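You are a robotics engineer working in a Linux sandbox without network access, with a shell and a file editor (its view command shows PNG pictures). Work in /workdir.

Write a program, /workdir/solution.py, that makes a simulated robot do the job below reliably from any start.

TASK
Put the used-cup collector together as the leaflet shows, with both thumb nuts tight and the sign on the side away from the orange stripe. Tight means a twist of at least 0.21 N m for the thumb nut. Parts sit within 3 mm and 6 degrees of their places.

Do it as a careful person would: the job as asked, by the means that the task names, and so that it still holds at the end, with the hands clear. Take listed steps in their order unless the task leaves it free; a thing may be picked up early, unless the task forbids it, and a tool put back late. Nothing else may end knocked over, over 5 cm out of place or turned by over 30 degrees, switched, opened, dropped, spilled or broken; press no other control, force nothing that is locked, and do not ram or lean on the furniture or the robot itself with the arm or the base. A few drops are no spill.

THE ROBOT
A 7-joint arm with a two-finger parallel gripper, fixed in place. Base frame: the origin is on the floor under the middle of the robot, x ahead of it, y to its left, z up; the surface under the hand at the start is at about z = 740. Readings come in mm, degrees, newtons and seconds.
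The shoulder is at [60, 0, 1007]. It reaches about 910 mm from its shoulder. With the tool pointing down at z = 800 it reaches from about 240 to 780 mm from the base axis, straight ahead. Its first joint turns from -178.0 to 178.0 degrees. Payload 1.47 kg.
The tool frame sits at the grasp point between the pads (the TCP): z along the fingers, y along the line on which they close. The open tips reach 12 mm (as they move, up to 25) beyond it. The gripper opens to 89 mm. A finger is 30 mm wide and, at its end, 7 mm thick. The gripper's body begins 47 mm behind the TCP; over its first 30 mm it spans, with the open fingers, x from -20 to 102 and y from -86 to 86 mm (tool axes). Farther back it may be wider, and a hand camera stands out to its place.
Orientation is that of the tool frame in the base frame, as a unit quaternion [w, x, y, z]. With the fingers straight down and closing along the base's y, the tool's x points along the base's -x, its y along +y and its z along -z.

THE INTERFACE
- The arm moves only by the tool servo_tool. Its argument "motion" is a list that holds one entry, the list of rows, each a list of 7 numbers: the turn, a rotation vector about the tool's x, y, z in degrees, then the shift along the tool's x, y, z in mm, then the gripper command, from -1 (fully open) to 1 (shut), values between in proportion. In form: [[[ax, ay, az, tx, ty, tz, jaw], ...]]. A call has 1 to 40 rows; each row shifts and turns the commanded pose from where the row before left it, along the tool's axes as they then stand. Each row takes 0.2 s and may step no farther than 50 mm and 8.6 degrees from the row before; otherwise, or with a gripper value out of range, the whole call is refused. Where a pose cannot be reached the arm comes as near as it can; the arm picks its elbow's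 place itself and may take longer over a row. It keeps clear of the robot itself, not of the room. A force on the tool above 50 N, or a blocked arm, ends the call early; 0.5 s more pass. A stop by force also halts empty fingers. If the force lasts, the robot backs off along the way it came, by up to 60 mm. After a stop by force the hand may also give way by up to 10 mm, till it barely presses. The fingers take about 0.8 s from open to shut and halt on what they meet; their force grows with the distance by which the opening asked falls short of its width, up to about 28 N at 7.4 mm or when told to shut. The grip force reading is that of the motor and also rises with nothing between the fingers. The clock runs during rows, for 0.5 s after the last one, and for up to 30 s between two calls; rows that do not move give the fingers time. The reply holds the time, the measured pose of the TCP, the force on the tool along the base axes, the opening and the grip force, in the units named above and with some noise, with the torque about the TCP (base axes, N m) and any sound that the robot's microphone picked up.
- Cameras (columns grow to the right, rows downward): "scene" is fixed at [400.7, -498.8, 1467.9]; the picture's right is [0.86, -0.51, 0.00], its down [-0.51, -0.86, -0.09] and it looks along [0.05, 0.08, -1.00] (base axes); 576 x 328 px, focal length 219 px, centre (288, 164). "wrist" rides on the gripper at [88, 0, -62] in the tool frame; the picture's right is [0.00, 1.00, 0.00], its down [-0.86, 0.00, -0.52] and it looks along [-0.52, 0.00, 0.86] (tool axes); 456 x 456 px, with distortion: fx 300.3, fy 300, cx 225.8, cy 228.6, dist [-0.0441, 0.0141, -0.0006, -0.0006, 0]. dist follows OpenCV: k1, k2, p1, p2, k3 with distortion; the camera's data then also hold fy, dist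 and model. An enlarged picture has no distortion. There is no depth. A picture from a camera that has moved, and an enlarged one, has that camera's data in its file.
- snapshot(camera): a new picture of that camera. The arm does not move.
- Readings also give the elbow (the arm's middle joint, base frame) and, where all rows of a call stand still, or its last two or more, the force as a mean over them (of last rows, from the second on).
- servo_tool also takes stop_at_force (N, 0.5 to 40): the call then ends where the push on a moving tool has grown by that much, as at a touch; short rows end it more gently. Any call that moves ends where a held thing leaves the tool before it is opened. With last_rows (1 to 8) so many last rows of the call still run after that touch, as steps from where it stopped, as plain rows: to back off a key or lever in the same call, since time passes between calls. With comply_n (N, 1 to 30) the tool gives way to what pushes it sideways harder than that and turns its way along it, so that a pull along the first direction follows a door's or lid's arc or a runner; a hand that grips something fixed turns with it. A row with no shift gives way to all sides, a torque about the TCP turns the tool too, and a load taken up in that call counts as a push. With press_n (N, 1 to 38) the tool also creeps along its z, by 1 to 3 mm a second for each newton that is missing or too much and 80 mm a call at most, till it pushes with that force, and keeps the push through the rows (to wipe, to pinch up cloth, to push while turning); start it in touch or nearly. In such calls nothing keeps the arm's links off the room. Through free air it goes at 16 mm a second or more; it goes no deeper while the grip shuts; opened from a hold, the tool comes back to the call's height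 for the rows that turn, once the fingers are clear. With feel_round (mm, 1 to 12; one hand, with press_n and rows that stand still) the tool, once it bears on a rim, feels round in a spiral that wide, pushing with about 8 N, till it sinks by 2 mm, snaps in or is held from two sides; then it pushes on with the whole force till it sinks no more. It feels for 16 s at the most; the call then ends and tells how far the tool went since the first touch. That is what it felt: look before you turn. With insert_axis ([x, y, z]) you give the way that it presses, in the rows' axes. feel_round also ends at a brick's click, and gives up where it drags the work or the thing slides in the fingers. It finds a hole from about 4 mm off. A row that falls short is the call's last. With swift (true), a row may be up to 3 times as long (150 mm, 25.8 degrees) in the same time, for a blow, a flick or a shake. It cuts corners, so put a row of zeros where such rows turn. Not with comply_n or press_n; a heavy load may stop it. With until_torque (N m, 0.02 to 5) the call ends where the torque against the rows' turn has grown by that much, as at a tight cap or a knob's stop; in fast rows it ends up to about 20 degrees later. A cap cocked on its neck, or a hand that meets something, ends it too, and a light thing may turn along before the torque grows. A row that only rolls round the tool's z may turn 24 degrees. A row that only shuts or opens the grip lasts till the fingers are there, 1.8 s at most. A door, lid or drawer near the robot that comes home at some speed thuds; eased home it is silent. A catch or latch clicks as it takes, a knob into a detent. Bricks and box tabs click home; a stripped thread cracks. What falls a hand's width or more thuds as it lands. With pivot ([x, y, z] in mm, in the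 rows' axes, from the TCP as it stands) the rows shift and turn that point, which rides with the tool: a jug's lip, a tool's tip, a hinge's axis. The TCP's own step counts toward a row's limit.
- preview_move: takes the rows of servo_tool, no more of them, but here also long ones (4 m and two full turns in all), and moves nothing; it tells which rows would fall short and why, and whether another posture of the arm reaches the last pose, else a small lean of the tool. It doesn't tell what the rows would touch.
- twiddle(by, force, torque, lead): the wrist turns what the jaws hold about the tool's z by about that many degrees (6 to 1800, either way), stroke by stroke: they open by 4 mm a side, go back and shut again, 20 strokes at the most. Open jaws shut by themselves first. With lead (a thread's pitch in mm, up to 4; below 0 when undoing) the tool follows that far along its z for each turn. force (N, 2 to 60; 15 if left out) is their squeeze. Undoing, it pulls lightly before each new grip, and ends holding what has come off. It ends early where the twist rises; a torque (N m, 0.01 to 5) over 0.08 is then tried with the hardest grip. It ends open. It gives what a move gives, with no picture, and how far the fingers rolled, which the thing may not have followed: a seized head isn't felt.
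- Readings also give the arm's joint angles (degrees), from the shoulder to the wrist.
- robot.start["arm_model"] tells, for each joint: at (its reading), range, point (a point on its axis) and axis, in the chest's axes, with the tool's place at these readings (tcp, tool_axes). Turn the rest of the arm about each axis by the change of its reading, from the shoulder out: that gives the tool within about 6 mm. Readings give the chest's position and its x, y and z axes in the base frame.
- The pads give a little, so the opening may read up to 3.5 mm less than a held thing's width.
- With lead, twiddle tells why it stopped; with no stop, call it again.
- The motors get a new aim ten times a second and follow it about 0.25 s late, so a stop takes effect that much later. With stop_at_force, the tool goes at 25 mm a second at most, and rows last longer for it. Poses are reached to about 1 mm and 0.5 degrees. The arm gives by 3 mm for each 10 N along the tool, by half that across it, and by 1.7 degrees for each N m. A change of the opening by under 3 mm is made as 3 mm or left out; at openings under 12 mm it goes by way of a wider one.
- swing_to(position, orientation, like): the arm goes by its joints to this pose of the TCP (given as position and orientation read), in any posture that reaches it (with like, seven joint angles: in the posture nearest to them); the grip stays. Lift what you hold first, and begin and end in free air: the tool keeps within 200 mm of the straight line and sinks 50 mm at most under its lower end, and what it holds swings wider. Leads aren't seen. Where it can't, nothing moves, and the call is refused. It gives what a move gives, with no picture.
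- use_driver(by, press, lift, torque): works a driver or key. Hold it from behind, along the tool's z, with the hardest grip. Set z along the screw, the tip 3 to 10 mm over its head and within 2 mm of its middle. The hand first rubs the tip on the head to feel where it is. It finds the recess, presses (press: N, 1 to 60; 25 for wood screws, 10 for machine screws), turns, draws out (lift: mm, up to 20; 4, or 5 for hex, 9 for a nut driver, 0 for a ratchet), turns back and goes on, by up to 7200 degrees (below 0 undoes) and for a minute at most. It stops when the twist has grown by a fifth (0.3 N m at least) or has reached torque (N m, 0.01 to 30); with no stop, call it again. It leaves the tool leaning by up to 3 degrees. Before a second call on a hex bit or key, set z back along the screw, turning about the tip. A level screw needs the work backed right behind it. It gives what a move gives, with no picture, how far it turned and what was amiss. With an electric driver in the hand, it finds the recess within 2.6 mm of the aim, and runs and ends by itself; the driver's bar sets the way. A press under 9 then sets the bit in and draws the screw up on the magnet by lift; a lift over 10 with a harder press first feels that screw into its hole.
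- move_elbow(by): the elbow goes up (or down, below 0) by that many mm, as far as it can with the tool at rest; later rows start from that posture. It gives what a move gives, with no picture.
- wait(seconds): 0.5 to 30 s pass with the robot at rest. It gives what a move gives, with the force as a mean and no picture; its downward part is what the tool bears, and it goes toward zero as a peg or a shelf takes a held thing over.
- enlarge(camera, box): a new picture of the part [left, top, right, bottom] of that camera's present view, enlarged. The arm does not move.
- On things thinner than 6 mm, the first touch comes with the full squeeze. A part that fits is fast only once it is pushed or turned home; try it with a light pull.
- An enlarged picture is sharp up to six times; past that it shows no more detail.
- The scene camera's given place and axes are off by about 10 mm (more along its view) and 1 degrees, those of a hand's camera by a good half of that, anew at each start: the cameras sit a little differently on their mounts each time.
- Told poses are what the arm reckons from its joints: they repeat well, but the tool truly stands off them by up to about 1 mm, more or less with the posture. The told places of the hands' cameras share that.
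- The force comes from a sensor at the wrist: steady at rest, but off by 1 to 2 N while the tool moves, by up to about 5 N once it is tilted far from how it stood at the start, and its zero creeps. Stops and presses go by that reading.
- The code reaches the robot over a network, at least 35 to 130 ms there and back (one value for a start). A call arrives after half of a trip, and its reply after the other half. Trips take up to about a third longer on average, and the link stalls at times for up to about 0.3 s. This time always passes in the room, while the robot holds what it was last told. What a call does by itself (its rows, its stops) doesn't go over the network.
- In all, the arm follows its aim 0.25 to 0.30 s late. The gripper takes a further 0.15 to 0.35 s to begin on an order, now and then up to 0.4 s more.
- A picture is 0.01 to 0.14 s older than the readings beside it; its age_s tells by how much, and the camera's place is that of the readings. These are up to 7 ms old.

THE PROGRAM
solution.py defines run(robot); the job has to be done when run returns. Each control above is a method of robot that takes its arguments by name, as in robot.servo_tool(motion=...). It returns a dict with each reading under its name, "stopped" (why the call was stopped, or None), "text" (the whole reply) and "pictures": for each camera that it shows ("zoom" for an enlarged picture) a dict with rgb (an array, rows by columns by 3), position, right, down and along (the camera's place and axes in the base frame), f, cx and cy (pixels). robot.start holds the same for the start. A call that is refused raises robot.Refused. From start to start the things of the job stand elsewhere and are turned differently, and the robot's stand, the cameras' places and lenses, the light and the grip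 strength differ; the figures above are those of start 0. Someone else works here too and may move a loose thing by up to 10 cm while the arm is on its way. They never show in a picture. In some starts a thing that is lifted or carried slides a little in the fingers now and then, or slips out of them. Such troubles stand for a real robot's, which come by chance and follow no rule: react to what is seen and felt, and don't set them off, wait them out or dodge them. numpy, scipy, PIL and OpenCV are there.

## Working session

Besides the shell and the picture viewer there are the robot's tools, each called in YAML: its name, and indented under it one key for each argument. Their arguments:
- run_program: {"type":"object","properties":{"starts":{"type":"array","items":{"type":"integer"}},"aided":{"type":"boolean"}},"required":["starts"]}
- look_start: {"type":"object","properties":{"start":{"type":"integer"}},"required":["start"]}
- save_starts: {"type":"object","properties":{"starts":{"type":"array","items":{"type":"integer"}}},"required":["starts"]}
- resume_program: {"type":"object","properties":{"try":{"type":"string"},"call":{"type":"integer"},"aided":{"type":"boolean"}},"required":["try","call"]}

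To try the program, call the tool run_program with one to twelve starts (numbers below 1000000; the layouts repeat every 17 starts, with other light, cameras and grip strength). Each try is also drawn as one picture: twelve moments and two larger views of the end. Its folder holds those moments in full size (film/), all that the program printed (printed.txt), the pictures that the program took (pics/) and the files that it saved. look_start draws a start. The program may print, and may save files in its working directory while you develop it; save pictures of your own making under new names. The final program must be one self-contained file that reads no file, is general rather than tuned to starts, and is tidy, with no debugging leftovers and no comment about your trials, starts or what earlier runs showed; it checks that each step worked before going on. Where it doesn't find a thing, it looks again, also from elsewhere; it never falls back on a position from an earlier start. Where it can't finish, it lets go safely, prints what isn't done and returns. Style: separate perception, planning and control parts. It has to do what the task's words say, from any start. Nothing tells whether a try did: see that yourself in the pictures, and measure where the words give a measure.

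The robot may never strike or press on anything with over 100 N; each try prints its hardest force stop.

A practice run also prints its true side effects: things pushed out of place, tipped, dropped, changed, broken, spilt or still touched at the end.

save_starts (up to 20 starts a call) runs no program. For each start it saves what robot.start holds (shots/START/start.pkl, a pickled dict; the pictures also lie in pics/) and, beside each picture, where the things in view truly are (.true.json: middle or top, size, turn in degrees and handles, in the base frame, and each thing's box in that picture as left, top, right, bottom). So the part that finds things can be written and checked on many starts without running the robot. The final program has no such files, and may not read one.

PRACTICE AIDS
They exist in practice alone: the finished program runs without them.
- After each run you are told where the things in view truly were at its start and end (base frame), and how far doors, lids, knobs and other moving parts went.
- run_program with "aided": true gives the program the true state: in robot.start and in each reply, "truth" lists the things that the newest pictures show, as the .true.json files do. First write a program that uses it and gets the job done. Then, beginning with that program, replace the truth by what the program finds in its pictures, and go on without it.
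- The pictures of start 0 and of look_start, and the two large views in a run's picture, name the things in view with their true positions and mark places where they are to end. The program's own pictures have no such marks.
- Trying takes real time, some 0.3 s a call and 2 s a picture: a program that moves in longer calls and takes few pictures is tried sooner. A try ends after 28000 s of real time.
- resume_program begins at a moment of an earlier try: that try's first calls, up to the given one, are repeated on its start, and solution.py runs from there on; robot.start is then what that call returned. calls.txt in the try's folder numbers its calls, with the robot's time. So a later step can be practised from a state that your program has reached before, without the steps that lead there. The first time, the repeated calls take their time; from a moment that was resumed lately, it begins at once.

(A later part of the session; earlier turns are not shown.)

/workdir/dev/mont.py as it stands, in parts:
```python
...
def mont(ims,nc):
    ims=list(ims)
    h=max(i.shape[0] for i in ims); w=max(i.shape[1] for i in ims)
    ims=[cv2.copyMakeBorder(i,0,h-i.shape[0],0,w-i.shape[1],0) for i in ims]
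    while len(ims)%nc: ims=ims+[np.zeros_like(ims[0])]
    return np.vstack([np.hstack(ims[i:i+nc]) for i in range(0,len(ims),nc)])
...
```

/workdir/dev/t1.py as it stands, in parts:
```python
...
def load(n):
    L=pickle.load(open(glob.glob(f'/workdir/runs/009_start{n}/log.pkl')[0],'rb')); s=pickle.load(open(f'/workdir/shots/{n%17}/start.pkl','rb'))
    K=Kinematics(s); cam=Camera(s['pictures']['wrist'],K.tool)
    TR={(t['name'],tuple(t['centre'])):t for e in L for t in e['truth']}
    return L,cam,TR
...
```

View /workdir/dev/m1.png

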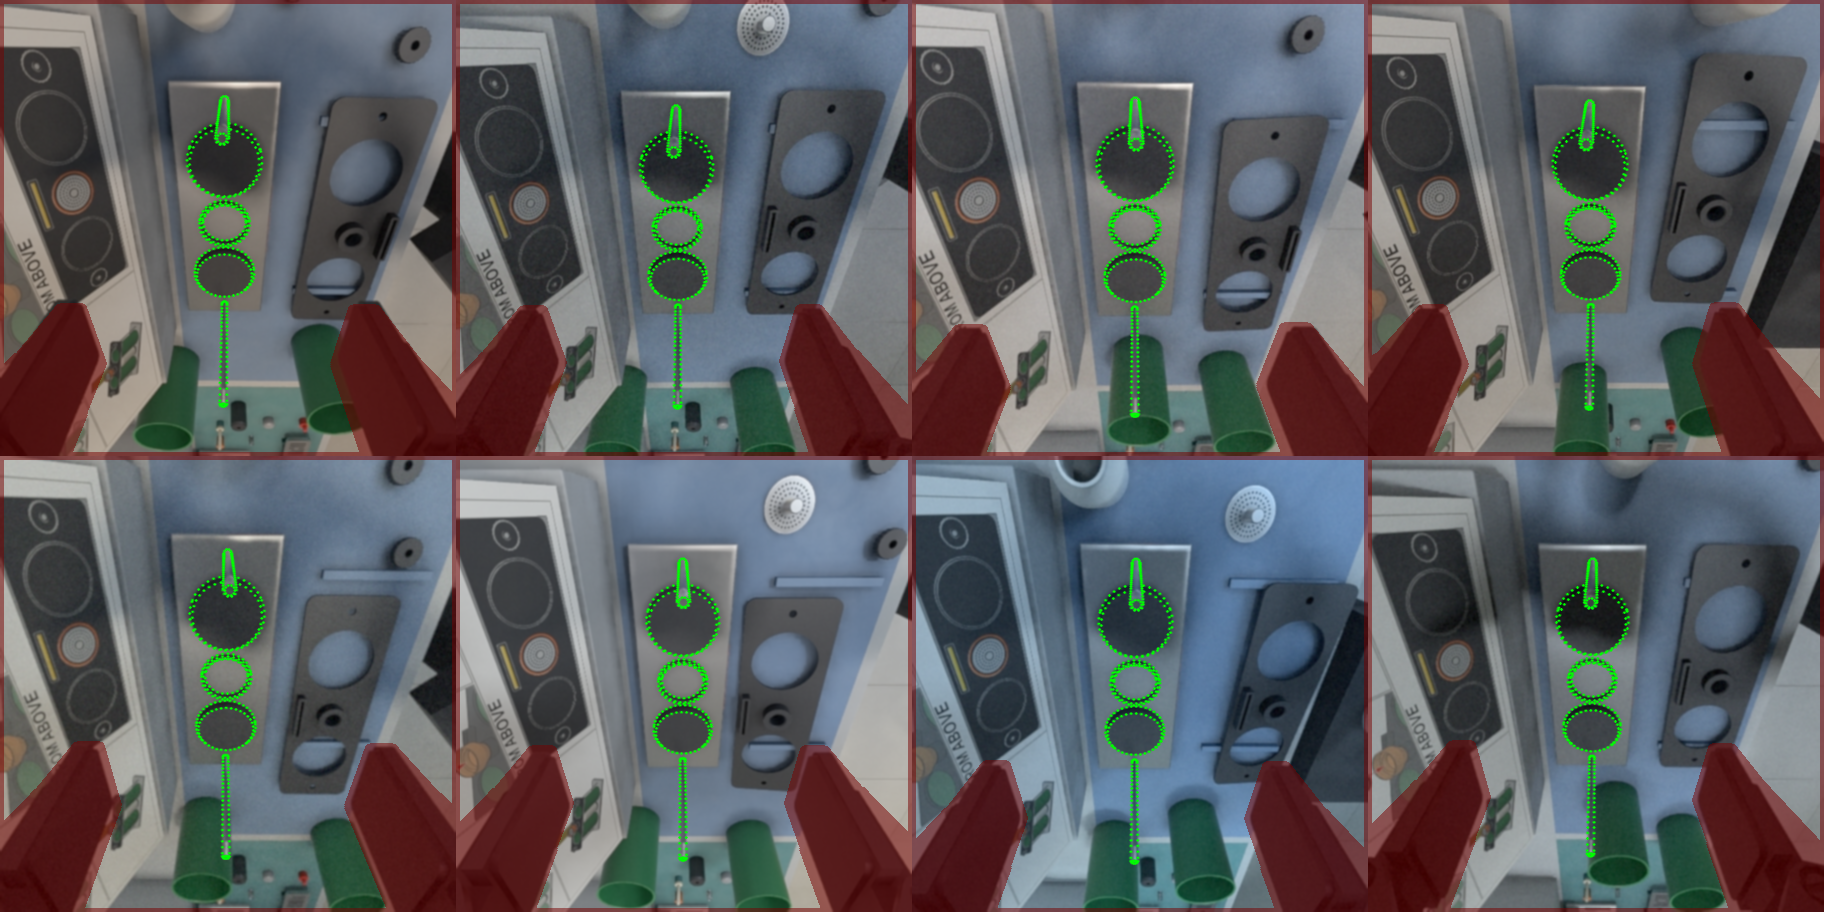

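```bash
cd /workdir; ls; ls dev dev/src; cat dev/src/a_geometry.py dev/src/b_shapes.py
```

```text
dev
pics
runs
shots
solution.py
start0
dev:
base6.pkl
cal17.pkl
cal19.pkl
cal21.pkl
cal22.pkl
cal25.pkl
cal26.pkl
cal29.pkl
cal33.pkl
col1.py
env.py
g1.py
g2.py
g3.py
geo.py
lib0.py
m1.png
m2.png
m3.png
mont.py
mos.py
parts6.pkl
show.py
src
t1.py
x1.pkl
x2.pkl

dev/src:
a_geometry.py
b_shapes.py
c_parts.py
d_perception.py
e_kinematics.py
"""Assembles the used-cup collector as its leaflet shows.

Lengths are in mm and angles in degrees. A pose is a 4 x 4 matrix.

  geometry    small helpers for poses
  parts       what the parts look like and where they belong
  perception  finds and measures parts in the hand camera's pictures
  planning    arm postures, free paths and grasps
  control     moves the arm and the gripper
  the job     the leaflet's steps, each one checked
"""
import itertools

import cv2
import numpy as np
from scipy.optimize import least_squares
from scipy.spatial.transform import Rotation


# ============================================================================
# Geometry
# ============================================================================

X, Y, Z = np.eye(3)


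def unit(v):
    v = np.asarray(v, float)
    return v / np.maximum(np.linalg.norm(v, axis=-1, keepdims=True), 1e-12)


def turn(axis, angle):
    return Rotation.from_rotvec(unit(axis) * angle, degrees=True).as_matrix()


def turn_vector(rotation):
    return Rotation.from_matrix(rotation).as_rotvec(degrees=True)


def turn_between(a, b):
    """The smallest rotation that takes direction a to direction b."""
    axis = np.cross(a, b)
    return turn(axis if np.linalg.norm(axis) > 1e-9 else np.cross(a, [.6, .8, 0]), angle_between(a, b))


def angle_between(a, b):
    return np.degrees(np.arccos(np.clip(unit(a) @ unit(b), -1, 1)))


def heading(v):
    return np.degrees(np.arctan2(v[1], v[0]))


def wrap(angle):
    return (angle + 180) % 360 - 180


def pose(position=(0, 0, 0), rotation=np.eye(3)):
    matrix = np.eye(4)
    matrix[:3, :3], matrix[:3, 3] = rotation, position
    return matrix


def twist(values):
    """The pose made of a shift and a rotation vector, six numbers in all."""
    return pose(values[:3], Rotation.from_rotvec(values[3:], degrees=True).as_matrix())


def twist_of(matrix):
    return np.r_[matrix[:3, 3], turn_vector(matrix[:3, :3])]


def inverse(matrix):
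    return pose(-matrix[:3, :3].T @ matrix[:3, 3], matrix[:3, :3].T)


def apply(matrix, points):
    return np.asarray(points, float) @ matrix[:3, :3].T + matrix[:3, 3]


def shifted(matrix, shift):
    return pose(matrix[:3, 3] + shift, matrix[:3, :3])


# ============================================================================
# Parts
# ============================================================================

def _line(a, b, spacing):
    count = int(np.clip(np.linalg.norm(b - a) / spacing, 1, 120))
    steps = (np.arange(count)[:, None] + .5) / count
    return a + steps * (b - a), np.tile(unit(b - a), (count, 1))


class Lathe:
    """A body turned about an upright axis, from its closed (radius, height) profile."""
    CELL = .1

    def __init__(self, profile, at=(0, 0), soft=()):
        self.profile, self.at, self.soft = np.array(profile, float), np.r_[at, 0.], soft
        self.low = self.profile.min(0) - 1
        cells = np.round((self.profile - self.low) / self.CELL).astype(np.int32)
        cells[self.profile[:, 0] == 0, 0] = 0
        self.section = np.zeros(cells.max(0)[::-1] + 10, np.uint8)
        cv2.fillPoly(self.section, [cells], 1)
        self.section = cv2.erode(self.section, np.ones((5, 5), np.uint8)) > 0

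    def contains(self, points):
        p = points - self.at
        column = (np.hypot(p[..., 0], p[..., 1]) - self.low[0]) / self.CELL
        row = (p[..., 2] - self.low[1]) / self.CELL
        rows, columns = self.section.shape
        return self.section[np.clip(row, 0, rows - 1).astype(int), np.clip(column, 0, columns - 1).astype(int)]

    def edges(self, eye, spacing):
        """Its sharp rims, and its flanks and soft rims where they outline it for the eye."""
        eye = eye - self.at
        steps = np.roll(self.profile, -1, 0) - self.profile
        for i, (r, z) in enumerate(self.profile):
            if r == 0:
                continue
            a = np.linspace(0, 2 * np.pi, int(np.clip(2 * np.pi * r / spacing, 10, 200)), endpoint=False)
            if i in self.soft:
                sight = np.c_[np.full(len(a), z - eye[2]), eye[0] * np.cos(a) + eye[1] * np.sin(a) - r]
                a = a[(sight @ steps[i - 1]) * (sight @ steps[i]) < 0]
            yield (self.at + np.c_[r * np.cos(a), r * np.sin(a), np.full(len(a), z)],
                   np.c_[-np.sin(a), np.cos(a), 0 * a])
            widening, rise = steps[i]
            if rise > 1.6:
                cosine = (r + (eye[2] - z) * widening / rise) / max(np.hypot(*eye[:2]), 1e-6)
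                for side in (-1, 1) if abs(cosine) < .95 else ():
                    a = np.arctan2(eye[1], eye[0]) + side * np.arccos(cosine)
                    out = np.array([np.cos(a), np.sin(a), 0])
                    foot = self.at + r * out + z * Z
                    yield _line(foot, foot + widening * out + rise * Z, spacing)


class Block:
    """A box whose upright corners may be rounded."""

    def __init__(self, size, heights, at=(0, 0), corner=0.):
        self.half = np.r_[size, heights[1] - heights[0]] / 2
        self.middle, self.corner = np.r_[at, np.mean(heights)], corner

    def contains(self, points, margin=.2):
        out = np.abs(points - self.middle) - (self.half - margin)
        rounded = np.hypot(*np.moveaxis(np.maximum(out[..., :2] + self.corner, 0), -1, 0))
        return (rounded <= self.corner) & (out[..., 2] < 0)

    def edges(self, eye, spacing):
        for along in range(2 if self.corner else 3):
            reach = np.eye(3)[along] * (self.half[along] - self.corner)
            for signs in itertools.product((-1, 1), repeat=2):
                middle = self.middle + np.insert(signs, along, 0) * self.half
                yield _line(middle - reach, middle + reach, spacing)


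class Hole:
    """A piece that is cut out of the others."""

    def __init__(self, piece):
        self.piece, self.edges = piece, piece.edges

    def contains(self, points):
        return np.any([self.piece.contains(points + shift) for shift in .5 * np.r_[np.eye(3), -np.eye(3)]], 0)


class Shape:
    """Pieces joined to one rigid body."""

    def __init__(self, *pieces):
        self.pieces = pieces

    def contains(self, points):
        inside = np.zeros(points.shape[:-1], bool)
        for piece in self.pieces:
            if isinstance(piece, Hole):
                inside[inside] = ~piece.contains(points[inside])
            else:
                inside |= piece.contains(points)
        return inside

    def edges(self, eye, spacing):
        lines = [line for piece in self.pieces for line in piece.edges(eye, spacing)]
        return np.vstack([points for points, _ in lines]), np.vstack([ways for _, ways in lines])

    def hides(self, points, eye, depth=150):
        steps = np.r_[np.arange(.6, 12, .8), np.arange(12, depth, 2.)]
        return self.contains(points[:, None] + unit(eye - points)[:, None] * steps[:, None]).any(1)


def disc(radius, low, high, at=(0, 0)):
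    return Lathe([(0, low), (radius, low), (radius, high), (0, high)], at)


class Bulk:
    """An upright box (length, width) or cylinder (diameter,) that a thing fills."""

    def __init__(self, size, heights, at=(0, 0)):
        self.round = len(size) == 1
        self.half = np.array([size[0], size[-1], heights[1] - heights[0]]) / 2
        self.middle = np.r_[at, np.mean(heights)]

    def distance(self, points):
        out = np.abs(points - self.middle)
        if self.round:
            out = np.stack([np.hypot(out[..., 0], out[..., 1]), out[..., 2]], -1) - self.half[1:]
        else:
            out = out - self.half
        return np.linalg.norm(np.maximum(out, 0), axis=-1) + np.minimum(out.max(-1), 0)

    def skin(self, spacing):
        """Points on its surface."""
        x, y, z = (np.linspace(-h, h, int(2 * h / spacing) + 2) for h in self.half)
        if self.round:
            a = np.linspace(0, 2 * np.pi, 16, endpoint=False)
            points = [(self.half[0] * np.cos(b), self.half[0] * np.sin(b), h) for b in a for h in z]
        else:
            points = [p for p in itertools.product(x, y, z) if (np.abs(p) >= self.half - 1e-6).any()]
        return self.middle + np.array(points)


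class Part:
    """A kind of thing: its looks, the room it takes and the ways it can lie on the table.

    Its frame has the origin under its middle and z up, as it stands in the collector.
    """

    def __init__(self, name, shape, bulk, paint=None, painted=None, rests=(np.eye(4),), symmetry=0):
        self.name, self.shape, self.bulk, self.paint = name, shape, bulk, paint
        self.rests = rests
        self.symmetry = symmetry  # the turn about z after which it looks the same; 0 if it is round
        self.skin = np.vstack([piece.skin(20) for piece in bulk])
        low, high = self.skin.min(0), self.skin.max(0)
        self.middle, self.size = (low + high) / 2, np.linalg.norm(high - low)
        tried = np.random.default_rng(0).uniform(low, high, (6000, 3))
        self.flecks = tried[(painted or shape).contains(tried)][:40]

    def distance(self, at, points):
        local = apply(inverse(at), points)
        return np.min([piece.distance(local) for piece in self.bulk], 0)


def lying(tilt, height):
    return pose((0, 0, height), turn(Y, tilt))
```

```bash
cd /workdir; cat dev/src/c_parts.py dev/src/d_perception.py
```

```text
DECK = 14.      # top of the base's slab
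SPIGOT_Y = 82.  # the tubes' seats, to either side of the middle
POST_Y = 147.
POST_TOP = 167.
PLATE_FOOT = DECK + 130
PLATE_TOP = 6.
COLLAR_TOP = 22.
SLOT_X = 45.
SLOT_TOP = 20.
SPOUT = 36.     # length of the funnel's spout
LEDGE = 59.     # height of the ledge in the funnel
SIDES = (-1, 1)

_SPIGOTS = [Lathe([(0, DECK), (42.4, DECK), (42.4, DECK + 7), (39, DECK + 12), (0, DECK + 12)],
                  (0, side * SPIGOT_Y), soft=[2]) for side in SIDES]
_RING = Lathe([(27.9, DECK), (32, DECK), (32, DECK + 8), (29.4, DECK + 8), (27.9, DECK + 6.5)], soft=[4])
_POSTS = [Lathe([(0, DECK), (4, DECK), (4, POST_TOP - 1.2), (3, POST_TOP), (0, POST_TOP)],
                (0, side * POST_Y), soft=[2]) for side in SIDES]
_COLLAR = Lathe([(10.5, PLATE_TOP), (19, PLATE_TOP), (19, COLLAR_TOP), (12, COLLAR_TOP), (10.5, COLLAR_TOP - 1.5)],
                soft=[0, 4])

BASE = Part("base", Shape(*_SPIGOTS, _RING, *_POSTS),
            [Bulk((116, 330), (0, DECK + 12))] + [Bulk((8,), (0, POST_TOP), (0, side * POST_Y)) for side in SIDES],
            "dark", Shape(*_SPIGOTS), symmetry=180)
BOTTLE = Part("drain bottle",
              Shape(Lathe([(0, 0), (27, 0), (27, 93), (15.5, 108), (15.5, 120), (13.5, 120), (13.5, 2), (0, 2)],
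                          soft=[2, 3, 6])),
              [Bulk((54,), (0, 100)), Bulk((31,), (100, 120))], "pale",
              Shape(disc(24, 5, 85)), [np.eye(4), lying(90, 27)])
TUBE = Part("cup tube", Shape(Lathe([(43, 0), (46, 0), (46, 130), (43, 130)])),
            [Bulk((92,), (0, 130))], "green", rests=[np.eye(4), lying(90, 46)])
PLATE = Part("top plate",
             Shape(Block((110, 330), (1, PLATE_TOP), corner=12), _COLLAR,
                   Block((10.8, 66.8), (PLATE_TOP, SLOT_TOP), (SLOT_X, 0), corner=2),
                   Hole(Block((4.7, 60.7), (PLATE_TOP, SLOT_TOP), (SLOT_X, 0))),
                   *[Hole(disc(radius, 1, PLATE_TOP, (0, side * y)))
                     for radius, y in ((41.45, SPIGOT_Y), (4.7, POST_Y)) for side in SIDES]),
             [Bulk((110, 330), (0, PLATE_TOP)), Bulk((38,), (0, COLLAR_TOP)),
              Bulk((11, 67), (0, SLOT_TOP), (SLOT_X, 0))], "dark", rests=[pose((0, 0, 8))], symmetry=360)
NUT = Part("thumb nut", Shape(Lathe([(4.3, 0), (14.5, 0), (14.2, 15), (4.3, 15)], soft=[0])),
           [Bulk((30,), (0, 15))], "dark", rests=[np.eye(4), lying(90, 15)])
FUNNEL = Part("drain funnel",
              Shape(Lathe([(7.5, 0), (8.6, 0), (10, 1.5), (10, SPOUT), (15, SPOUT), (29, 53.7), (29, 70), (26.5, 70),
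                           (26.5, LEDGE), (21, LEDGE), (21, 52), (7.5, 40)], soft=[0, 1, 2, 3, 4, 5, 8, 10, 11])),
              [Bulk((20,), (0, SPOUT)), Bulk((44,), (SPOUT, 47)), Bulk((58,), (47, 70))], "orange",
              rests=[np.eye(4), lying(70.5, 9.9), lying(180, 70)])
STRAINER = Part("strainer",
                Shape(Lathe([(0, 0), (24.5, 0), (24.5, 2), (6, 2), (6, 24), (5.2, 25), (0, 25)], soft=[1, 4])),
                [Bulk((49,), (0, 2)), Bulk((12,), (0, 25))], "neutral",
                rests=[np.eye(4), lying(130, 20.1), lying(180, 25)])
SIGN = Part("sign", Shape(Block((4, 60), (0, 110))), [Bulk((4, 60), (0, 110))], "yellow",
            Shape(Block((4, 56), (20, 108))), [np.eye(4), lying(90, 2)], symmetry=180)
FUNNEL_STAND = Part("funnel's stand", Shape(Lathe([(10.5, 0), (16, 0), (16, 36), (11.5, 36), (10.5, 35)], soft=[0, 4])),
                    [Bulk((32,), (0, 36))], "blue")


# ============================================================================
# Perception
# ============================================================================

def tip_reach(opening):
    """How far the fingertips stand out beyond the TCP: the fingers swing on 55 mm links."""
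    return np.sqrt(55 ** 2 - (opening / 2 - 9) ** 2) - 29.9


def finger_corners(opening):
    """For each finger, the corners of its tapering stretches, in the tool frame."""
    sections = [(0, 7), (18, 10), (38, 16), (50, 36), (75, 42)]
    return [np.array([(x, side * (opening / 2 + y), tip_reach(opening) - back)
                      for back, thickness in stretch for y in (0, thickness) for x in (-15, 15)])
            for side in SIDES for stretch in zip(sections, sections[1:])]


class Camera:
    """The hand camera: its told place on the tool, and how it truly sits on its mount."""

    def __init__(self, picture, tool):
        self.on_tool = inverse(tool) @ self.told_pose(picture)
        self.focal, self.centre = picture["f"], np.array([picture["cx"], picture["cy"]])
        self.width = picture["rgb"].shape[1]
        self.mount = np.eye(4)

    @staticmethod
    def told_pose(picture):
        axes = np.c_[picture["right"], picture["down"], picture["along"]]
        return pose(picture["position"], Rotation.from_matrix(axes).as_matrix())

    def box_around(self, tool, points):
        """The square of the picture that holds these points."""
        seen = apply(inverse(tool @ self.on_tool @ self.mount), points)
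        pixels = np.clip(seen[:, :2] / np.maximum(seen[:, 2:], 1) * self.focal + self.centre, 0, self.width)
        low, high = pixels.min(0), pixels.max(0)
        side = int(np.clip((high - low).max() + 10, self.width / 5, self.width))
        left, top = np.clip((low + high - side) / 2, 0, self.width - side).astype(int).tolist()
        return [left, top, left + side, top + side]


class View:
    """One undistorted picture of the hand camera."""

    def __init__(self, camera, picture, opening):
        self.camera, self.told = camera, camera.told_pose(picture)
        self.tool = self.told @ inverse(camera.on_tool)
        self.focal, self.centre = picture["f"], np.array([picture["cx"], picture["cy"]]) - .5
        self.rgb = cv2.GaussianBlur(picture["rgb"].astype(np.float32), (0, 0), .9)
        self.free = np.zeros(self.rgb.shape[:2], np.uint8)
        self.free[4:-4, 4:-4] = 1
        for corners in finger_corners(opening):
            self.cover(apply(self.tool, corners))
        across, down = (cv2.Sobel(self.rgb, cv2.CV_32F, dx, 1 - dx, scale=1 / 8) for dx in (1, 0))
        xx, yy, xy = (across ** 2).sum(2), (down ** 2).sum(2), (across * down).sum(2)
        self.grain = max(np.sqrt(np.median(xx + yy)), .5)
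        self._directions = {0: np.dstack([xx - yy, 2 * xy]) / (xx + yy + (2.5 * self.grain) ** 2)[..., None]}
        self._paints = {}

    @property
    def pose(self):
        return self.told @ self.camera.mount

    def project(self, points, camera_pose=None):
        seen = apply(inverse(self.pose if camera_pose is None else camera_pose), points)
        return seen[..., :2] / np.maximum(seen[..., 2:], 1) * self.focal + self.centre

    def scale(self, point):
        """mm per pixel at a point."""
        return np.linalg.norm(point - self.pose[:3, 3]) / self.focal

    def cover(self, corners, margin=1.):
        """Leaves out the stretch of the picture that a convex thing hides."""
        hull = cv2.convexHull(np.clip(self.project(corners), -5000, 5000).astype(np.int32))
        cv2.fillPoly(self.free, [hull], 0)
        cv2.polylines(self.free, [hull], True, 0, 4 + int(2 * margin / self.scale(corners.mean(0))))

    def read(self, layer, pixels):
        """A layer's values at these pixels, and whether each is in clear view."""
        x, y = (np.clip(pixels[..., i] + .5, 0, layer.shape[1 - i] - 1).astype(int) for i in (0, 1))
        return layer[y, x], self.free[y, x] > 0

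    def directions(self, blur):
        """The edges' doubled normal directions; near unit length on any clear edge."""
        blur = round(blur)
        if blur not in self._directions:
            self._directions[blur] = cv2.GaussianBlur(self._directions[0], (0, 0), blur)
        return self._directions[blur]

    def paint(self, name):
        """Where the picture has this kind of colour."""
        if name not in self._paints:
            r, g, b = np.moveaxis(self.rgb + 4, 2, 0)
            neutral = (np.abs(np.log(b / r)) < .33) & (np.abs(np.log(g * g / (r * b))) < .3)
            self._paints[name] = {
                "green": (g > 1.3 * r) & (g > 1.08 * b),
                "orange": (r > 1.3 * g) & (r > 1.7 * b),
                "yellow": (g > 1.5 * b) & (r > .85 * g) & (r < 1.4 * g),
                "blue": (b > 1.25 * r) & (b > g),
                "dark": (g < 1.15 * np.median(g)) & (b < 1.6 * r) & (r < 1.3 * b) & (g < 1.3 * r),
                "pale": neutral & (g > .6 * np.median(g)),
                "neutral": neutral}[name]
        return self._paints[name]

    def outline(self, shape, at, spacing=5):
        """The shape's edge points that face the camera, and their normals in the picture."""
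        eye = apply(inverse(at), self.pose[:3, 3])
        points, ways = shape.edges(eye, spacing * self.scale(at[:3, 3]))
        pixels = self.project(apply(at, points))
        keep = (np.abs(pixels / len(self.free) - .5) < .6).all(1)
        keep[keep] = ~shape.hides(points[keep], eye)
        along = unit(self.project(apply(at, points[keep] + .1 * ways[keep])) - pixels[keep])
        return points[keep], np.c_[along[:, 1], -along[:, 0]]

    def edge_match(self, points, normals, blur=0):
        """How well sets of points lie on edges with these normals (up to 1), and the share in view."""
        found, clear = self.read(self.directions(blur), self.project(points))
        wanted = np.c_[normals[:, 0] ** 2 - normals[:, 1] ** 2, 2 * normals[:, 0] * normals[:, 1]]
        count = clear.sum(-1)
        return ((found * wanted).sum(-1) * clear).sum(-1) / np.maximum(count, 12), count / max(len(normals), 1)

    def paint_match(self, name, points):
        """The share of each set of points that has this colour, and the share in view."""
        found, clear = self.read(self.paint(name), self.project(points))
        return (found & clear).sum(-1) / np.maximum(clear.sum(-1), 1), clear.mean(-1)

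    def nearest_edges(self, pixels, normals, reach):
        """For each pixel, how far along its normal the nearest clear edge is, and how sure that is."""
        steps = np.arange(-reach - 1, reach + 1.01, .5)
        colours = 0
        for aside in (-2, 0, 2):
            grid = pixels[:, None] + normals[:, None] * steps[:, None] + aside * normals[:, None, ::-1] * [1, -1]
            colours += cv2.remap(self.rgb, grid.astype(np.float32), None, cv2.INTER_CUBIC,
                                 borderMode=cv2.BORDER_REPLICATE) / 3
        slope = np.linalg.norm(colours[:, 2:] - colours[:, :-2], axis=2) / self.grain
        before, here, after, steps = slope[:, :-2], slope[:, 1:-1], slope[:, 2:], steps[2:-2]
        merit = ((here > before) & (here >= after)) * (
            np.minimum(here, 8) * np.exp(-(steps / reach) ** 2) + .01 * here)
        best = np.arange(len(pixels)), merit.argmax(1)
        bend = np.minimum(before[best] - 2 * here[best] + after[best], -1e-6)
        offsets = steps[best[1]] + np.clip(.25 * (before[best] - after[best]) / bend, -.5, .5)
        return offsets, np.clip((here[best] - 1.3) / 3, 0, 1) * (merit[best] > 0) * self.read(self.free, pixels)[1]


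class Sighting:
    """A part's pose as a picture shows it, with the share of its edges that were found there."""

    def __init__(self, view, part, at):
        self.at = at
        points, normals = view.outline(part.shape, at)
        self.edges, self.in_view = view.edge_match(apply(at, points), normals)
        self.paint = view.paint_match(part.paint, apply(at, part.flecks))[0]


def measure(view, part, guess, spread, frame=None):
    """Fits a part's edges to a picture.

    `spread` is how far the guess may be off, as a twist in `frame` (the part's middle, level, if left out).
    """
    frame = pose(apply(guess, part.middle)) if frame is None else frame
    spread, local = np.maximum(spread, 1e-3), inverse(frame) @ guess

    def placed(values):
        return frame @ twist(values) @ local

    # Narrow the spread down by trying many poses on ever less blurred edges.
    random = np.random.default_rng(0)
    values, scatter = np.zeros(6), np.diag(spread ** 2.)
    for remaining in range(6, 0, -1):
        points, normals = view.outline(part.shape, placed(values), 8)
        if len(points) < 12:
            return Sighting(view, part, guess)
        tried = np.vstack([values, random.multivariate_normal(values, scatter, 500)])
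        turns = Rotation.from_rotvec(tried[:, 3:], degrees=True).as_matrix()
        moved = apply(frame, apply(local, points) @ turns.transpose(0, 2, 1) + tried[:, None, :3])
        blur = np.clip(.4 * np.abs(np.diff(view.project(moved[:40]), axis=0)).mean(), 1, 2 * remaining)
        match, in_view = view.edge_match(moved, normals, blur)
        merit = match * np.sqrt(in_view / max(in_view[0], .05)).clip(0, 1) - .002 * ((tried / spread) ** 2).sum(1)
        best = tried[np.argsort(-merit)[:20]]
        values, scatter = best[:5].mean(0), np.cov(best.T) + .02 * scatter

    # Settle on the edges themselves.
    for reach in (5, 4, 3, 3, 2.5, 2.5):
        points, normals = view.outline(part.shape, placed(values))
        if len(points) < 12:
            return Sighting(view, part, guess)
        pixels = view.project(apply(placed(values), points))
        offsets, weights = view.nearest_edges(pixels, normals, reach)
        weights = weights / (1 + (offsets / (.35 * reach)) ** 2) ** 1.5
        effect = np.array([((view.project(apply(placed(values + nudge), points)) - pixels) * normals).sum(1)
                           for nudge in 1e-3 * np.eye(6)]) / 1e-3
        values = values + np.linalg.solve((effect * weights) @ effect.T + np.diag(2 / spread ** 2),
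                                          (effect * weights) @ offsets - 2 * values / spread ** 2)
    return Sighting(view, part, placed(values))


def candidates(views, part, rests, places, step, agreeing, most=6):
    """The likeliest poses of a part that lies in one of these ways at one of these places.

    A pose counts for as much as the weakest of its `agreeing` best pictures makes of it.
    """
    found = []
    for rest in rests:
        origins = places - apply(rest, part.middle) * [1, 1, 0]
        flecks = origins[:, None] + apply(rest, part.flecks[:12])
        painted = np.array([np.all(np.greater(view.paint_match(part.paint, flecks), .55), 0) for view in views])
        likely = np.flatnonzero(painted.sum(0) >= agreeing)
        tiles = np.unique(places[likely, :2] // 90, axis=0, return_inverse=True)[1].ravel()
        for tile in np.unique(tiles):
            members = likely[tiles == tile]
            merits = np.zeros((len(views), len(members)))
            for i in np.flatnonzero(painted[:, members].any(1)):
                points, normals = views[i].outline(part.shape, shifted(rest, origins[members].mean(0)),
                                                   max(3, part.size / 40))
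                blur = .5 * step / views[i].scale(origins[members[0]])
                match, in_view = views[i].edge_match(origins[members, None] + apply(rest, points), normals, blur)
                merits[i] = match * painted[i, members] * np.minimum(in_view / .8, 1)
            merits = np.sort(merits, 0)[-agreeing]
            for _ in range(2):
                best = merits.argmax()
                found.append((merits[best], shifted(rest, origins[members[best]])))
                merits[np.linalg.norm(places[members] - places[members[best]], axis=1) < 20] = 0
    chosen = []
    for merit, at in sorted(found, key=lambda item: -item[0]):
        if len(chosen) < most and merit > .05 and not any(same_pose(part, at, other, 12, 20) for other in chosen):
            chosen.append(at)
    return chosen


def same_pose(part, a, b, distance, angle):
    """Whether two poses of a part agree, but for turns that do not show."""
    spin = angle_between(a[:3, 0], b[:3, 0]) if part.symmetry else 0
    spin = min(spin, 180 - spin) if part.symmetry == 180 else spin
    return (np.linalg.norm(apply(a, part.middle) - apply(b, part.middle)) < distance
            and max(angle_between(a[:3, 2], b[:3, 2]), spin) < angle)


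def ways_to_lie(part, rest):
    """The rest pose, turned about the upright in steps fine enough for a search."""
    if not part.symmetry and abs(rest[2, 2]) > .99:
        return [rest]
    span = part.symmetry if part.symmetry and rest[2, 2] > .99 else 360
    return [pose(rotation=turn(Z, a)) @ rest for a in np.arange(0, span, np.clip(1500 / part.size, 4, 15))]


def grid(frame, x_range, y_range, step):
    return apply(frame, list(itertools.product(np.arange(*x_range, step), np.arange(*y_range, step), [0])))


def calibrate(camera, sightings, base):
    """Sets the camera's mount so that all (view, pose) sightings of the base agree; returns the base's pose."""
    marks = np.array([(x, y, DECK + 8) for x in (-40, 40) for y in (-120, 0, 120)]
                     + [(0, side * POST_Y, .7 * POST_TOP) for side in SIDES])
    seen = [view.project(apply(at, marks)) for view, at in sightings]
    spread = np.array([8, 8, 8, 1, 1, 1, 30, 30, 1, .15, .15, 5])

    def misses(values):
        points = apply(base @ twist(values[6:]), marks)
        return np.r_[np.ravel([(view.project(points, view.told @ twist(values[:6])) - pixels)
                               * view.scale(base[:3, 3]) / .6 for (view, _), pixels in zip(sightings, seen)]),
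                     values / spread]

    values = least_squares(misses, np.zeros(12), loss="soft_l1").x
    camera.mount = twist(values[:6])
    return base @ twist(values[6:]), .6 * np.median(np.abs(misses(values)[:-12]))
```

```bash
cd /workdir; cat dev/src/e_kinematics.py dev/env.py dev/t1.py dev/col1.py dev/mont.py
```

```text
# ============================================================================
# Planning
# ============================================================================

def hand(position, facing, lean=0.):
    """A tool pose with the fingers down and the camera looking towards `facing`.

    A positive lean swings the fingertips towards the camera's side.
    """
    return pose(position, turn(Z, facing) @ turn(Y, lean) @ np.diag([-1., 1, -1]))


class Kinematics:
    """The arm's postures with the elbow straight up."""
    FREE = [0, 1, 3, 4, 5, 6]

    def __init__(self, start):
        model = start["arm_model"]
        chest = pose(start["chest position"], np.transpose(start["chest axes"]))
        self.rest, limits = np.array(model["at"]), np.array(model["range"])
        self.lowest = np.maximum(limits[:, 0] + 10, [-180, -180, -180, 36, -120, 12, -180])
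        self.highest = np.minimum(limits[:, 1] - 10, [180, 180, 180, 180, 120, 180, 180])
        self.points = apply(chest, model["point"])
        self.axes = unit(np.array(model["axis"]) @ chest[:3, :3].T)
        self.tool = chest @ pose(model["tcp"], Rotation.from_matrix(np.transpose(model["tool_axes"])).as_matrix())
        self.shoulder = self.points[0]

    def forward(self, joints):
        """The tool's pose, and the point and the axis of each joint."""
        turns = Rotation.from_rotvec(self.axes * (joints - self.rest)[:, None], degrees=True).as_matrix()
        moved, points, axes = np.eye(4), [], []
        for point, axis, rotation in zip(self.points, self.axes, turns):
            points.append(apply(moved, point))
            axes.append(moved[:3, :3] @ axis)
            moved = moved @ pose(point - rotation @ point, rotation)
        return moved @ self.tool, np.array(points), np.array(axes)

    def solve(self, tool):
        """Joint angles for a tool pose, or None where it is out of easy reach."""
        bearing = heading(tool[:3, 3] - 250 * tool[:3, 2] - self.shoulder)
        level = turn_between(tool[:3, 2], -Z) @ tool[:3, 0]
        joints = np.array([bearing, 10, 0, 100, 0, 70, wrap(bearing - heading(level))])
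        for _ in range(30):
            reached, points, axes = self.forward(joints)
            miss = np.r_[tool[:3, 3] - reached[:3, 3], 3.5 * turn_vector(tool[:3, :3] @ reached[:3, :3].T)]
            if np.abs(miss).max() < .3:
                joints[6] = wrap(joints[6])
                return joints if ((joints > self.lowest) & (joints < self.highest)).all() else None
            effect = np.c_[np.radians(np.cross(axes, reached[:3, 3] - points)), 3.5 * axes][self.FREE].T
            step = np.linalg.solve(effect.T @ effect + .02 * np.eye(6), effect.T @ miss)
            joints[self.FREE] += step * min(1, 25 / np.abs(step).max())
        return None


import pickle,glob,time,json,sys
for f in sorted(glob.glob('/workdir/dev/src/*.py')): exec(compile(open(f).read(),f,'exec'))
from mont import mont
np.set_printoptions(suppress=True,precision=2,linewidth=200)
def overlay(view,items,sc=1):
    im=(255*(np.clip(view.rgb[...,::-1],0,255)/255.)**.7).astype(np.uint8).copy(); im[view.free==0]=im[view.free==0]//2+np.array([0,0,60],np.uint8)
    for k,(part,at) in enumerate(items):
        P,n=view.outline(part.shape,at)
        for p in view.project(apply(at,P)): cv2.circle(im,tuple(np.round(p*16).astype(int).tolist()),12,[(0,255,0),(255,0,255),(0,255,255)][k%3],-1,cv2.LINE_AA,4)
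    return cv2.resize(im,None,fx=sc,fy=sc,interpolation=cv2.INTER_AREA)
from env import *
NAMES={'drain bottle':BOTTLE,'top plate':PLATE,'cup tube':TUBE,'drain funnel':FUNNEL,'strainer':STRAINER,'cup sign':SIGN,'thumb nut':NUT}
def load(n):
    L=pickle.load(open(glob.glob(f'/workdir/runs/009_start{n}/log.pkl')[0],'rb')); s=pickle.load(open(f'/workdir/shots/{n%17}/start.pkl','rb'))
    K=Kinematics(s); cam=Camera(s['pictures']['wrist'],K.tool)
    TR={(t['name'],tuple(t['centre'])):t for e in L for t in e['truth']}
    return L,cam,TR
if __name__=='__main__':
  ims=[]
  for n in (17,19,21,22,25,26,29,33):
    L,cam,TR=load(n); views=[View(cam,e['pic'],88.9) for e in L]; t0=time.time()
    b=[t for t in TR.values() if t['name']=='cup collector base'][0]
    places=grid(pose((0,0,740)),(-300,900),(-900,900),8); places=places[(np.hypot(places[:,0]-60,places[:,1])>250)&(np.hypot(places[:,0]-60,places[:,1])<750)]
    C=candidates(views[:5],BASE,ways_to_lie(BASE,np.eye(4)),places,12,1,4); t1=time.time()
    res=[]
    for c in C:
        ss=[measure(v,BASE,c,[8,8,4,.7,.7,3]) for v in views[:5] if v.paint_match('dark',apply(c,BASE.flecks))[1]>.8]
        res.append(max(ss,key=lambda s:s.edges))
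    base=max(res,key=lambda s:s.edges).at
    print(n,b['centre'][:2],[(s.at[:2,3].round().tolist(),round(float(s.edges),2)) for s in res],round(t1-t0,1),round(time.time()-t1,1),[round(float(v.grain),2) for v in views[:3]])
    base=pose([*base[:2,3],740],turn(Z,heading(base[:3,0])))
    S=[(v,measure(v,BASE,base,[9,9,5,.7,.7,2])) for v in views if v.paint_match('dark',apply(base,BASE.flecks))[1]>.9]
    base,res=calibrate(cam,[(v,s.at) for v,s in S if s.edges>.45],base)
    print('   ',[round(float(s.edges),2) for v,s in S],'mount',twist_of(cam.mount),'base',twist_of(base),res)
    S=[(v,measure(v,BASE,base,[3,3,3,.7,.7,1])) for v,_ in S]
    base,res=calibrate(cam,[(v,s.at) for v,s in S if s.edges>.45],base)
    print('   ',[round(float(s.edges),2) for v,s in S],'mount',twist_of(cam.mount),'base',twist_of(base),res)
    pickle.dump((cam.mount,base),open(f'cal{n}.pkl','wb'))
    ims.append(overlay(View(cam,L[-3]['pic'],88.9),[(BASE,base)]))
  cv2.imwrite('m1.png',mont(ims,4))
import pickle
def run(robot):
    K=Kinematics(robot.start); LOG=[]; TR={}
    def swing(T,tag):
        q=K.solve(T); x,y,z,w=Rotation.from_matrix(T[:3,:3]).as_quat()
        if q is None: print('no ik',tag); return
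        robot.swing_to(position=T[:3,3].tolist(),orientation=[w,x,y,z],like=q.tolist())
        r=robot.wait(seconds=.5)
        z=robot.enlarge(camera='wrist',box=[0,0,456,456])
        for t in z['truth']: TR[t['name']]=t
        LOG.append(dict(tag=tag,pic=z['pictures']['zoom'],read={k:v for k,v in r.items() if k not in('pictures','text')},truth=z.get('truth')))
    p=np.array(robot.start['position'])
    robot.servo_tool(motion=[[[0,0,0,0,0,-(1120-p[2])/4,-1]]*4])
    azs=[-84,-56,-28,0,28]
    if heading(p-K.shoulder)>-20: azs=azs[::-1]
    for az in azs: swing(hand(K.shoulder*[1,1,0]+turn(Z,az)@[430,0,1110],az+180,31),'survey')
    b=TR['cup collector base']; B=pose([*b['centre'][:2],740],turn(Z,b['yaw']+90))
    def look(t,d,facing,lean,tag):
        H=hand([0,0,0],facing,lean)
        swing(B@shifted(H,np.array(t)-apply(H,np.array([88,0,-62])+d*np.array([-.5163,0,.8564]))),tag)
    look([-40,300,0],420,180,31,'side')
    look([0,0,20],380,270,0,'cal')
    look([-20,0,20],380,180,31,'cal')
    look([0,0,20],380,90,0,'cal')
    look([-40,-280,0],400,180,31,'side')
    look([-40,-280,0],420,270,5,'side')
    pickle.dump(LOG,open('log.pkl','wb'))
import sys,cv2,numpy as np,os
def mont(ims,nc):
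    ims=list(ims)
    h=max(i.shape[0] for i in ims); w=max(i.shape[1] for i in ims)
    ims=[cv2.copyMakeBorder(i,0,h-i.shape[0],0,w-i.shape[1],0) for i in ims]
    while len(ims)%nc: ims=ims+[np.zeros_like(ims[0])]
    return np.vstack([np.hstack(ims[i:i+nc]) for i in range(0,len(ims),nc)])
if __name__=='__main__':
    out,nc,mode=sys.argv[1],int(sys.argv[2]),sys.argv[3]
    ims=[]
    for f in sys.argv[4:]:
        im=cv2.imread(f)
        if 'r' in mode: im=im[::-1,::-1].copy()
        if 'g' in mode: im=(255*(im/255.)**0.6).astype(np.uint8)
        if 'h' in mode: im=cv2.resize(im,None,fx=.5,fy=.5,interpolation=cv2.INTER_AREA)
        if 'l' in mode: cv2.putText(im,os.path.basename(f)[:-4],(3,14),0,0.5,(0,0,255),1)
        ims.append(im)
    cv2.imwrite(out,mont(ims,nc))
```

```bash
cd /workdir/dev; cat > v1.py <<'E'
from t1 import *
ims=[]
for n in map(int,sys.argv[1:]):
    L,cam,TR=load(n)
    for e in L[:11]:
        im=e['pic']['rgb'][...,::-1].copy(); cv2.putText(im,f"{n} {e['tag']}",(3,14),0,.5,(0,0,255),1); ims.append(cv2.resize(im,None,fx=.8,fy=.8,interpolation=cv2.INTER_AREA))
    for t in TR.values(): print({k:v for k,v in t.items() if k not in('box',)})
cv2.imwrite('m1.png',mont(ims,4))
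E
python v1.py 17 | cut -c1-260; ls ../start0/pics ../runs
```

```text
{'name': 'drain bottle', 'centre': [173.0, -573.0, 800.0], 'size': [54.0, 54.0, 120.0], 'yaw': -164.0, 'tilt': 0, 'foot_top_z': [740.0, 860.0]}
{'name': 'top plate', 'centre': [220.0, -269.0, 761.0], 'size': [330.0, 110.0, 22.0], 'yaw': 44.0, 'tilt': 0, 'foot_top_z': [750.0, 772.0]}
{'name': 'cup tube', 'centre': [388.0, -100.0, 805.0], 'size': [92.0, 92.0, 130.0], 'yaw': -139.0, 'tilt': 0, 'foot_top_z': [740.0, 870.0]}
{'name': 'cup tube', 'centre': [614.0, -239.0, 805.0], 'size': [92.0, 92.0, 130.0], 'yaw': 16.0, 'tilt': 0, 'foot_top_z': [740.0, 870.0]}
{'name': 'drain funnel', 'centre': [81.0, -691.0, 759.0], 'size': [58.0, 58.0, 70.0], 'yaw': -26.0, 'tilt': 71, 'foot_top_z': [710.0, 808.0]}
{'name': 'strainer', 'centre': [23.0, -477.0, 752.0], 'size': [49.0, 49.0, 25.0], 'yaw': -57.0, 'tilt': 0, 'foot_top_z': [740.0, 765.0]}
{'name': 'cup sign', 'centre': [22.0, -567.0, 795.0], 'size': [60.0, 4.0, 110.0], 'yaw': -135.0, 'tilt': 1, 'foot_top_z': [740.0, 850.0]}
{'name': 'thumb nut', 'centre': [111.0, -524.0, 747.0], 'size': [30.0, 30.0, 15.0], 'yaw': -105.0, 'tilt': 0, 'foot_top_z': [740.0, 755.0]}
{'name': 'thumb nut', 'centre': [60.0, -407.0, 747.0], 'size': [30.0, 30.0, 15.0], 'yaw': -39.0, 'tilt': 0, 'foot_top_z': [740.0, 755.0]}
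{'name': 'cup collector leaflet', 'centre': [455.0, -526.0, 973.0], 'size': [420.0, 193.0, 265.0], 'yaw': -135.0, 'tilt': 0, 'foot_top_z': [840.0, 1105.0]}
{'name': 'cup collector base', 'centre': [325.0, -396.0, 824.0], 'size': [330.0, 116.0, 167.0], 'yaw': -135.0, 'tilt': 0, 'foot_top_z': [740.0, 907.0]}
{'name': 'tap bonnet', 'centre': [636.0, -43.0, 763.0], 'size': [35.0, 35.0, 46.0], 'yaw': -135.0, 'tilt': 0, 'foot_top_z': [740.0, 786.0]}
{'name': 'drip float', 'centre': [573.0, 106.0, 752.0], 'size': [22.0, 22.0, 24.0], 'yaw': -135.0, 'tilt': 0, 'foot_top_z': [740.0, 764.0]}
{'name': 'grey tap button', 'centre': [629.0, 49.0, 748.0], 'size': [26.0, 26.0, 17.0], 'yaw': -135.0, 'tilt': 0, 'foot_top_z': [740.0, 757.0]}
{'name': 'tap plunger', 'centre': [718.0, -18.0, 768.0], 'size': [17.0, 17.0, 53.0], 'yaw': -135.0, 'tilt': 0, 'foot_top_z': [742.0, 795.0]}
{'name': 'tap spring', 'centre': [714.0, 85.0, 748.0], 'size': [13.0, 13.0, 17.0], 'yaw': -135.0, 'tilt': 0, 'foot_top_z': [740.0, 757.0]}
{'name': 'drip grille', 'centre': [679.0, 205.0, 755.0], 'size': [170.0, 58.0, 9.0], 'yaw': -135.0, 'tilt': 0, 'foot_top_z': [750.0, 759.0]}
{'name': 'green tea pack', 'centre': [-142.0, -651.0, 749.0], 'size': [100.0, 56.0, 18.0], 'yaw': -131.0, 'tilt': 0, 'foot_top_z': [740.0, 758.0]}
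../runs:
002_start1
003_start6
004_start6
005_start6
006_start6
007_start6
008_start0
008_start2
009_start17
009_start19
009_start21
009_start22
009_start25
009_start26
009_start29
009_start33

../start0/pics:
000_scene.json
000_scene.png
000_wrist.json
000_wrist.png
```

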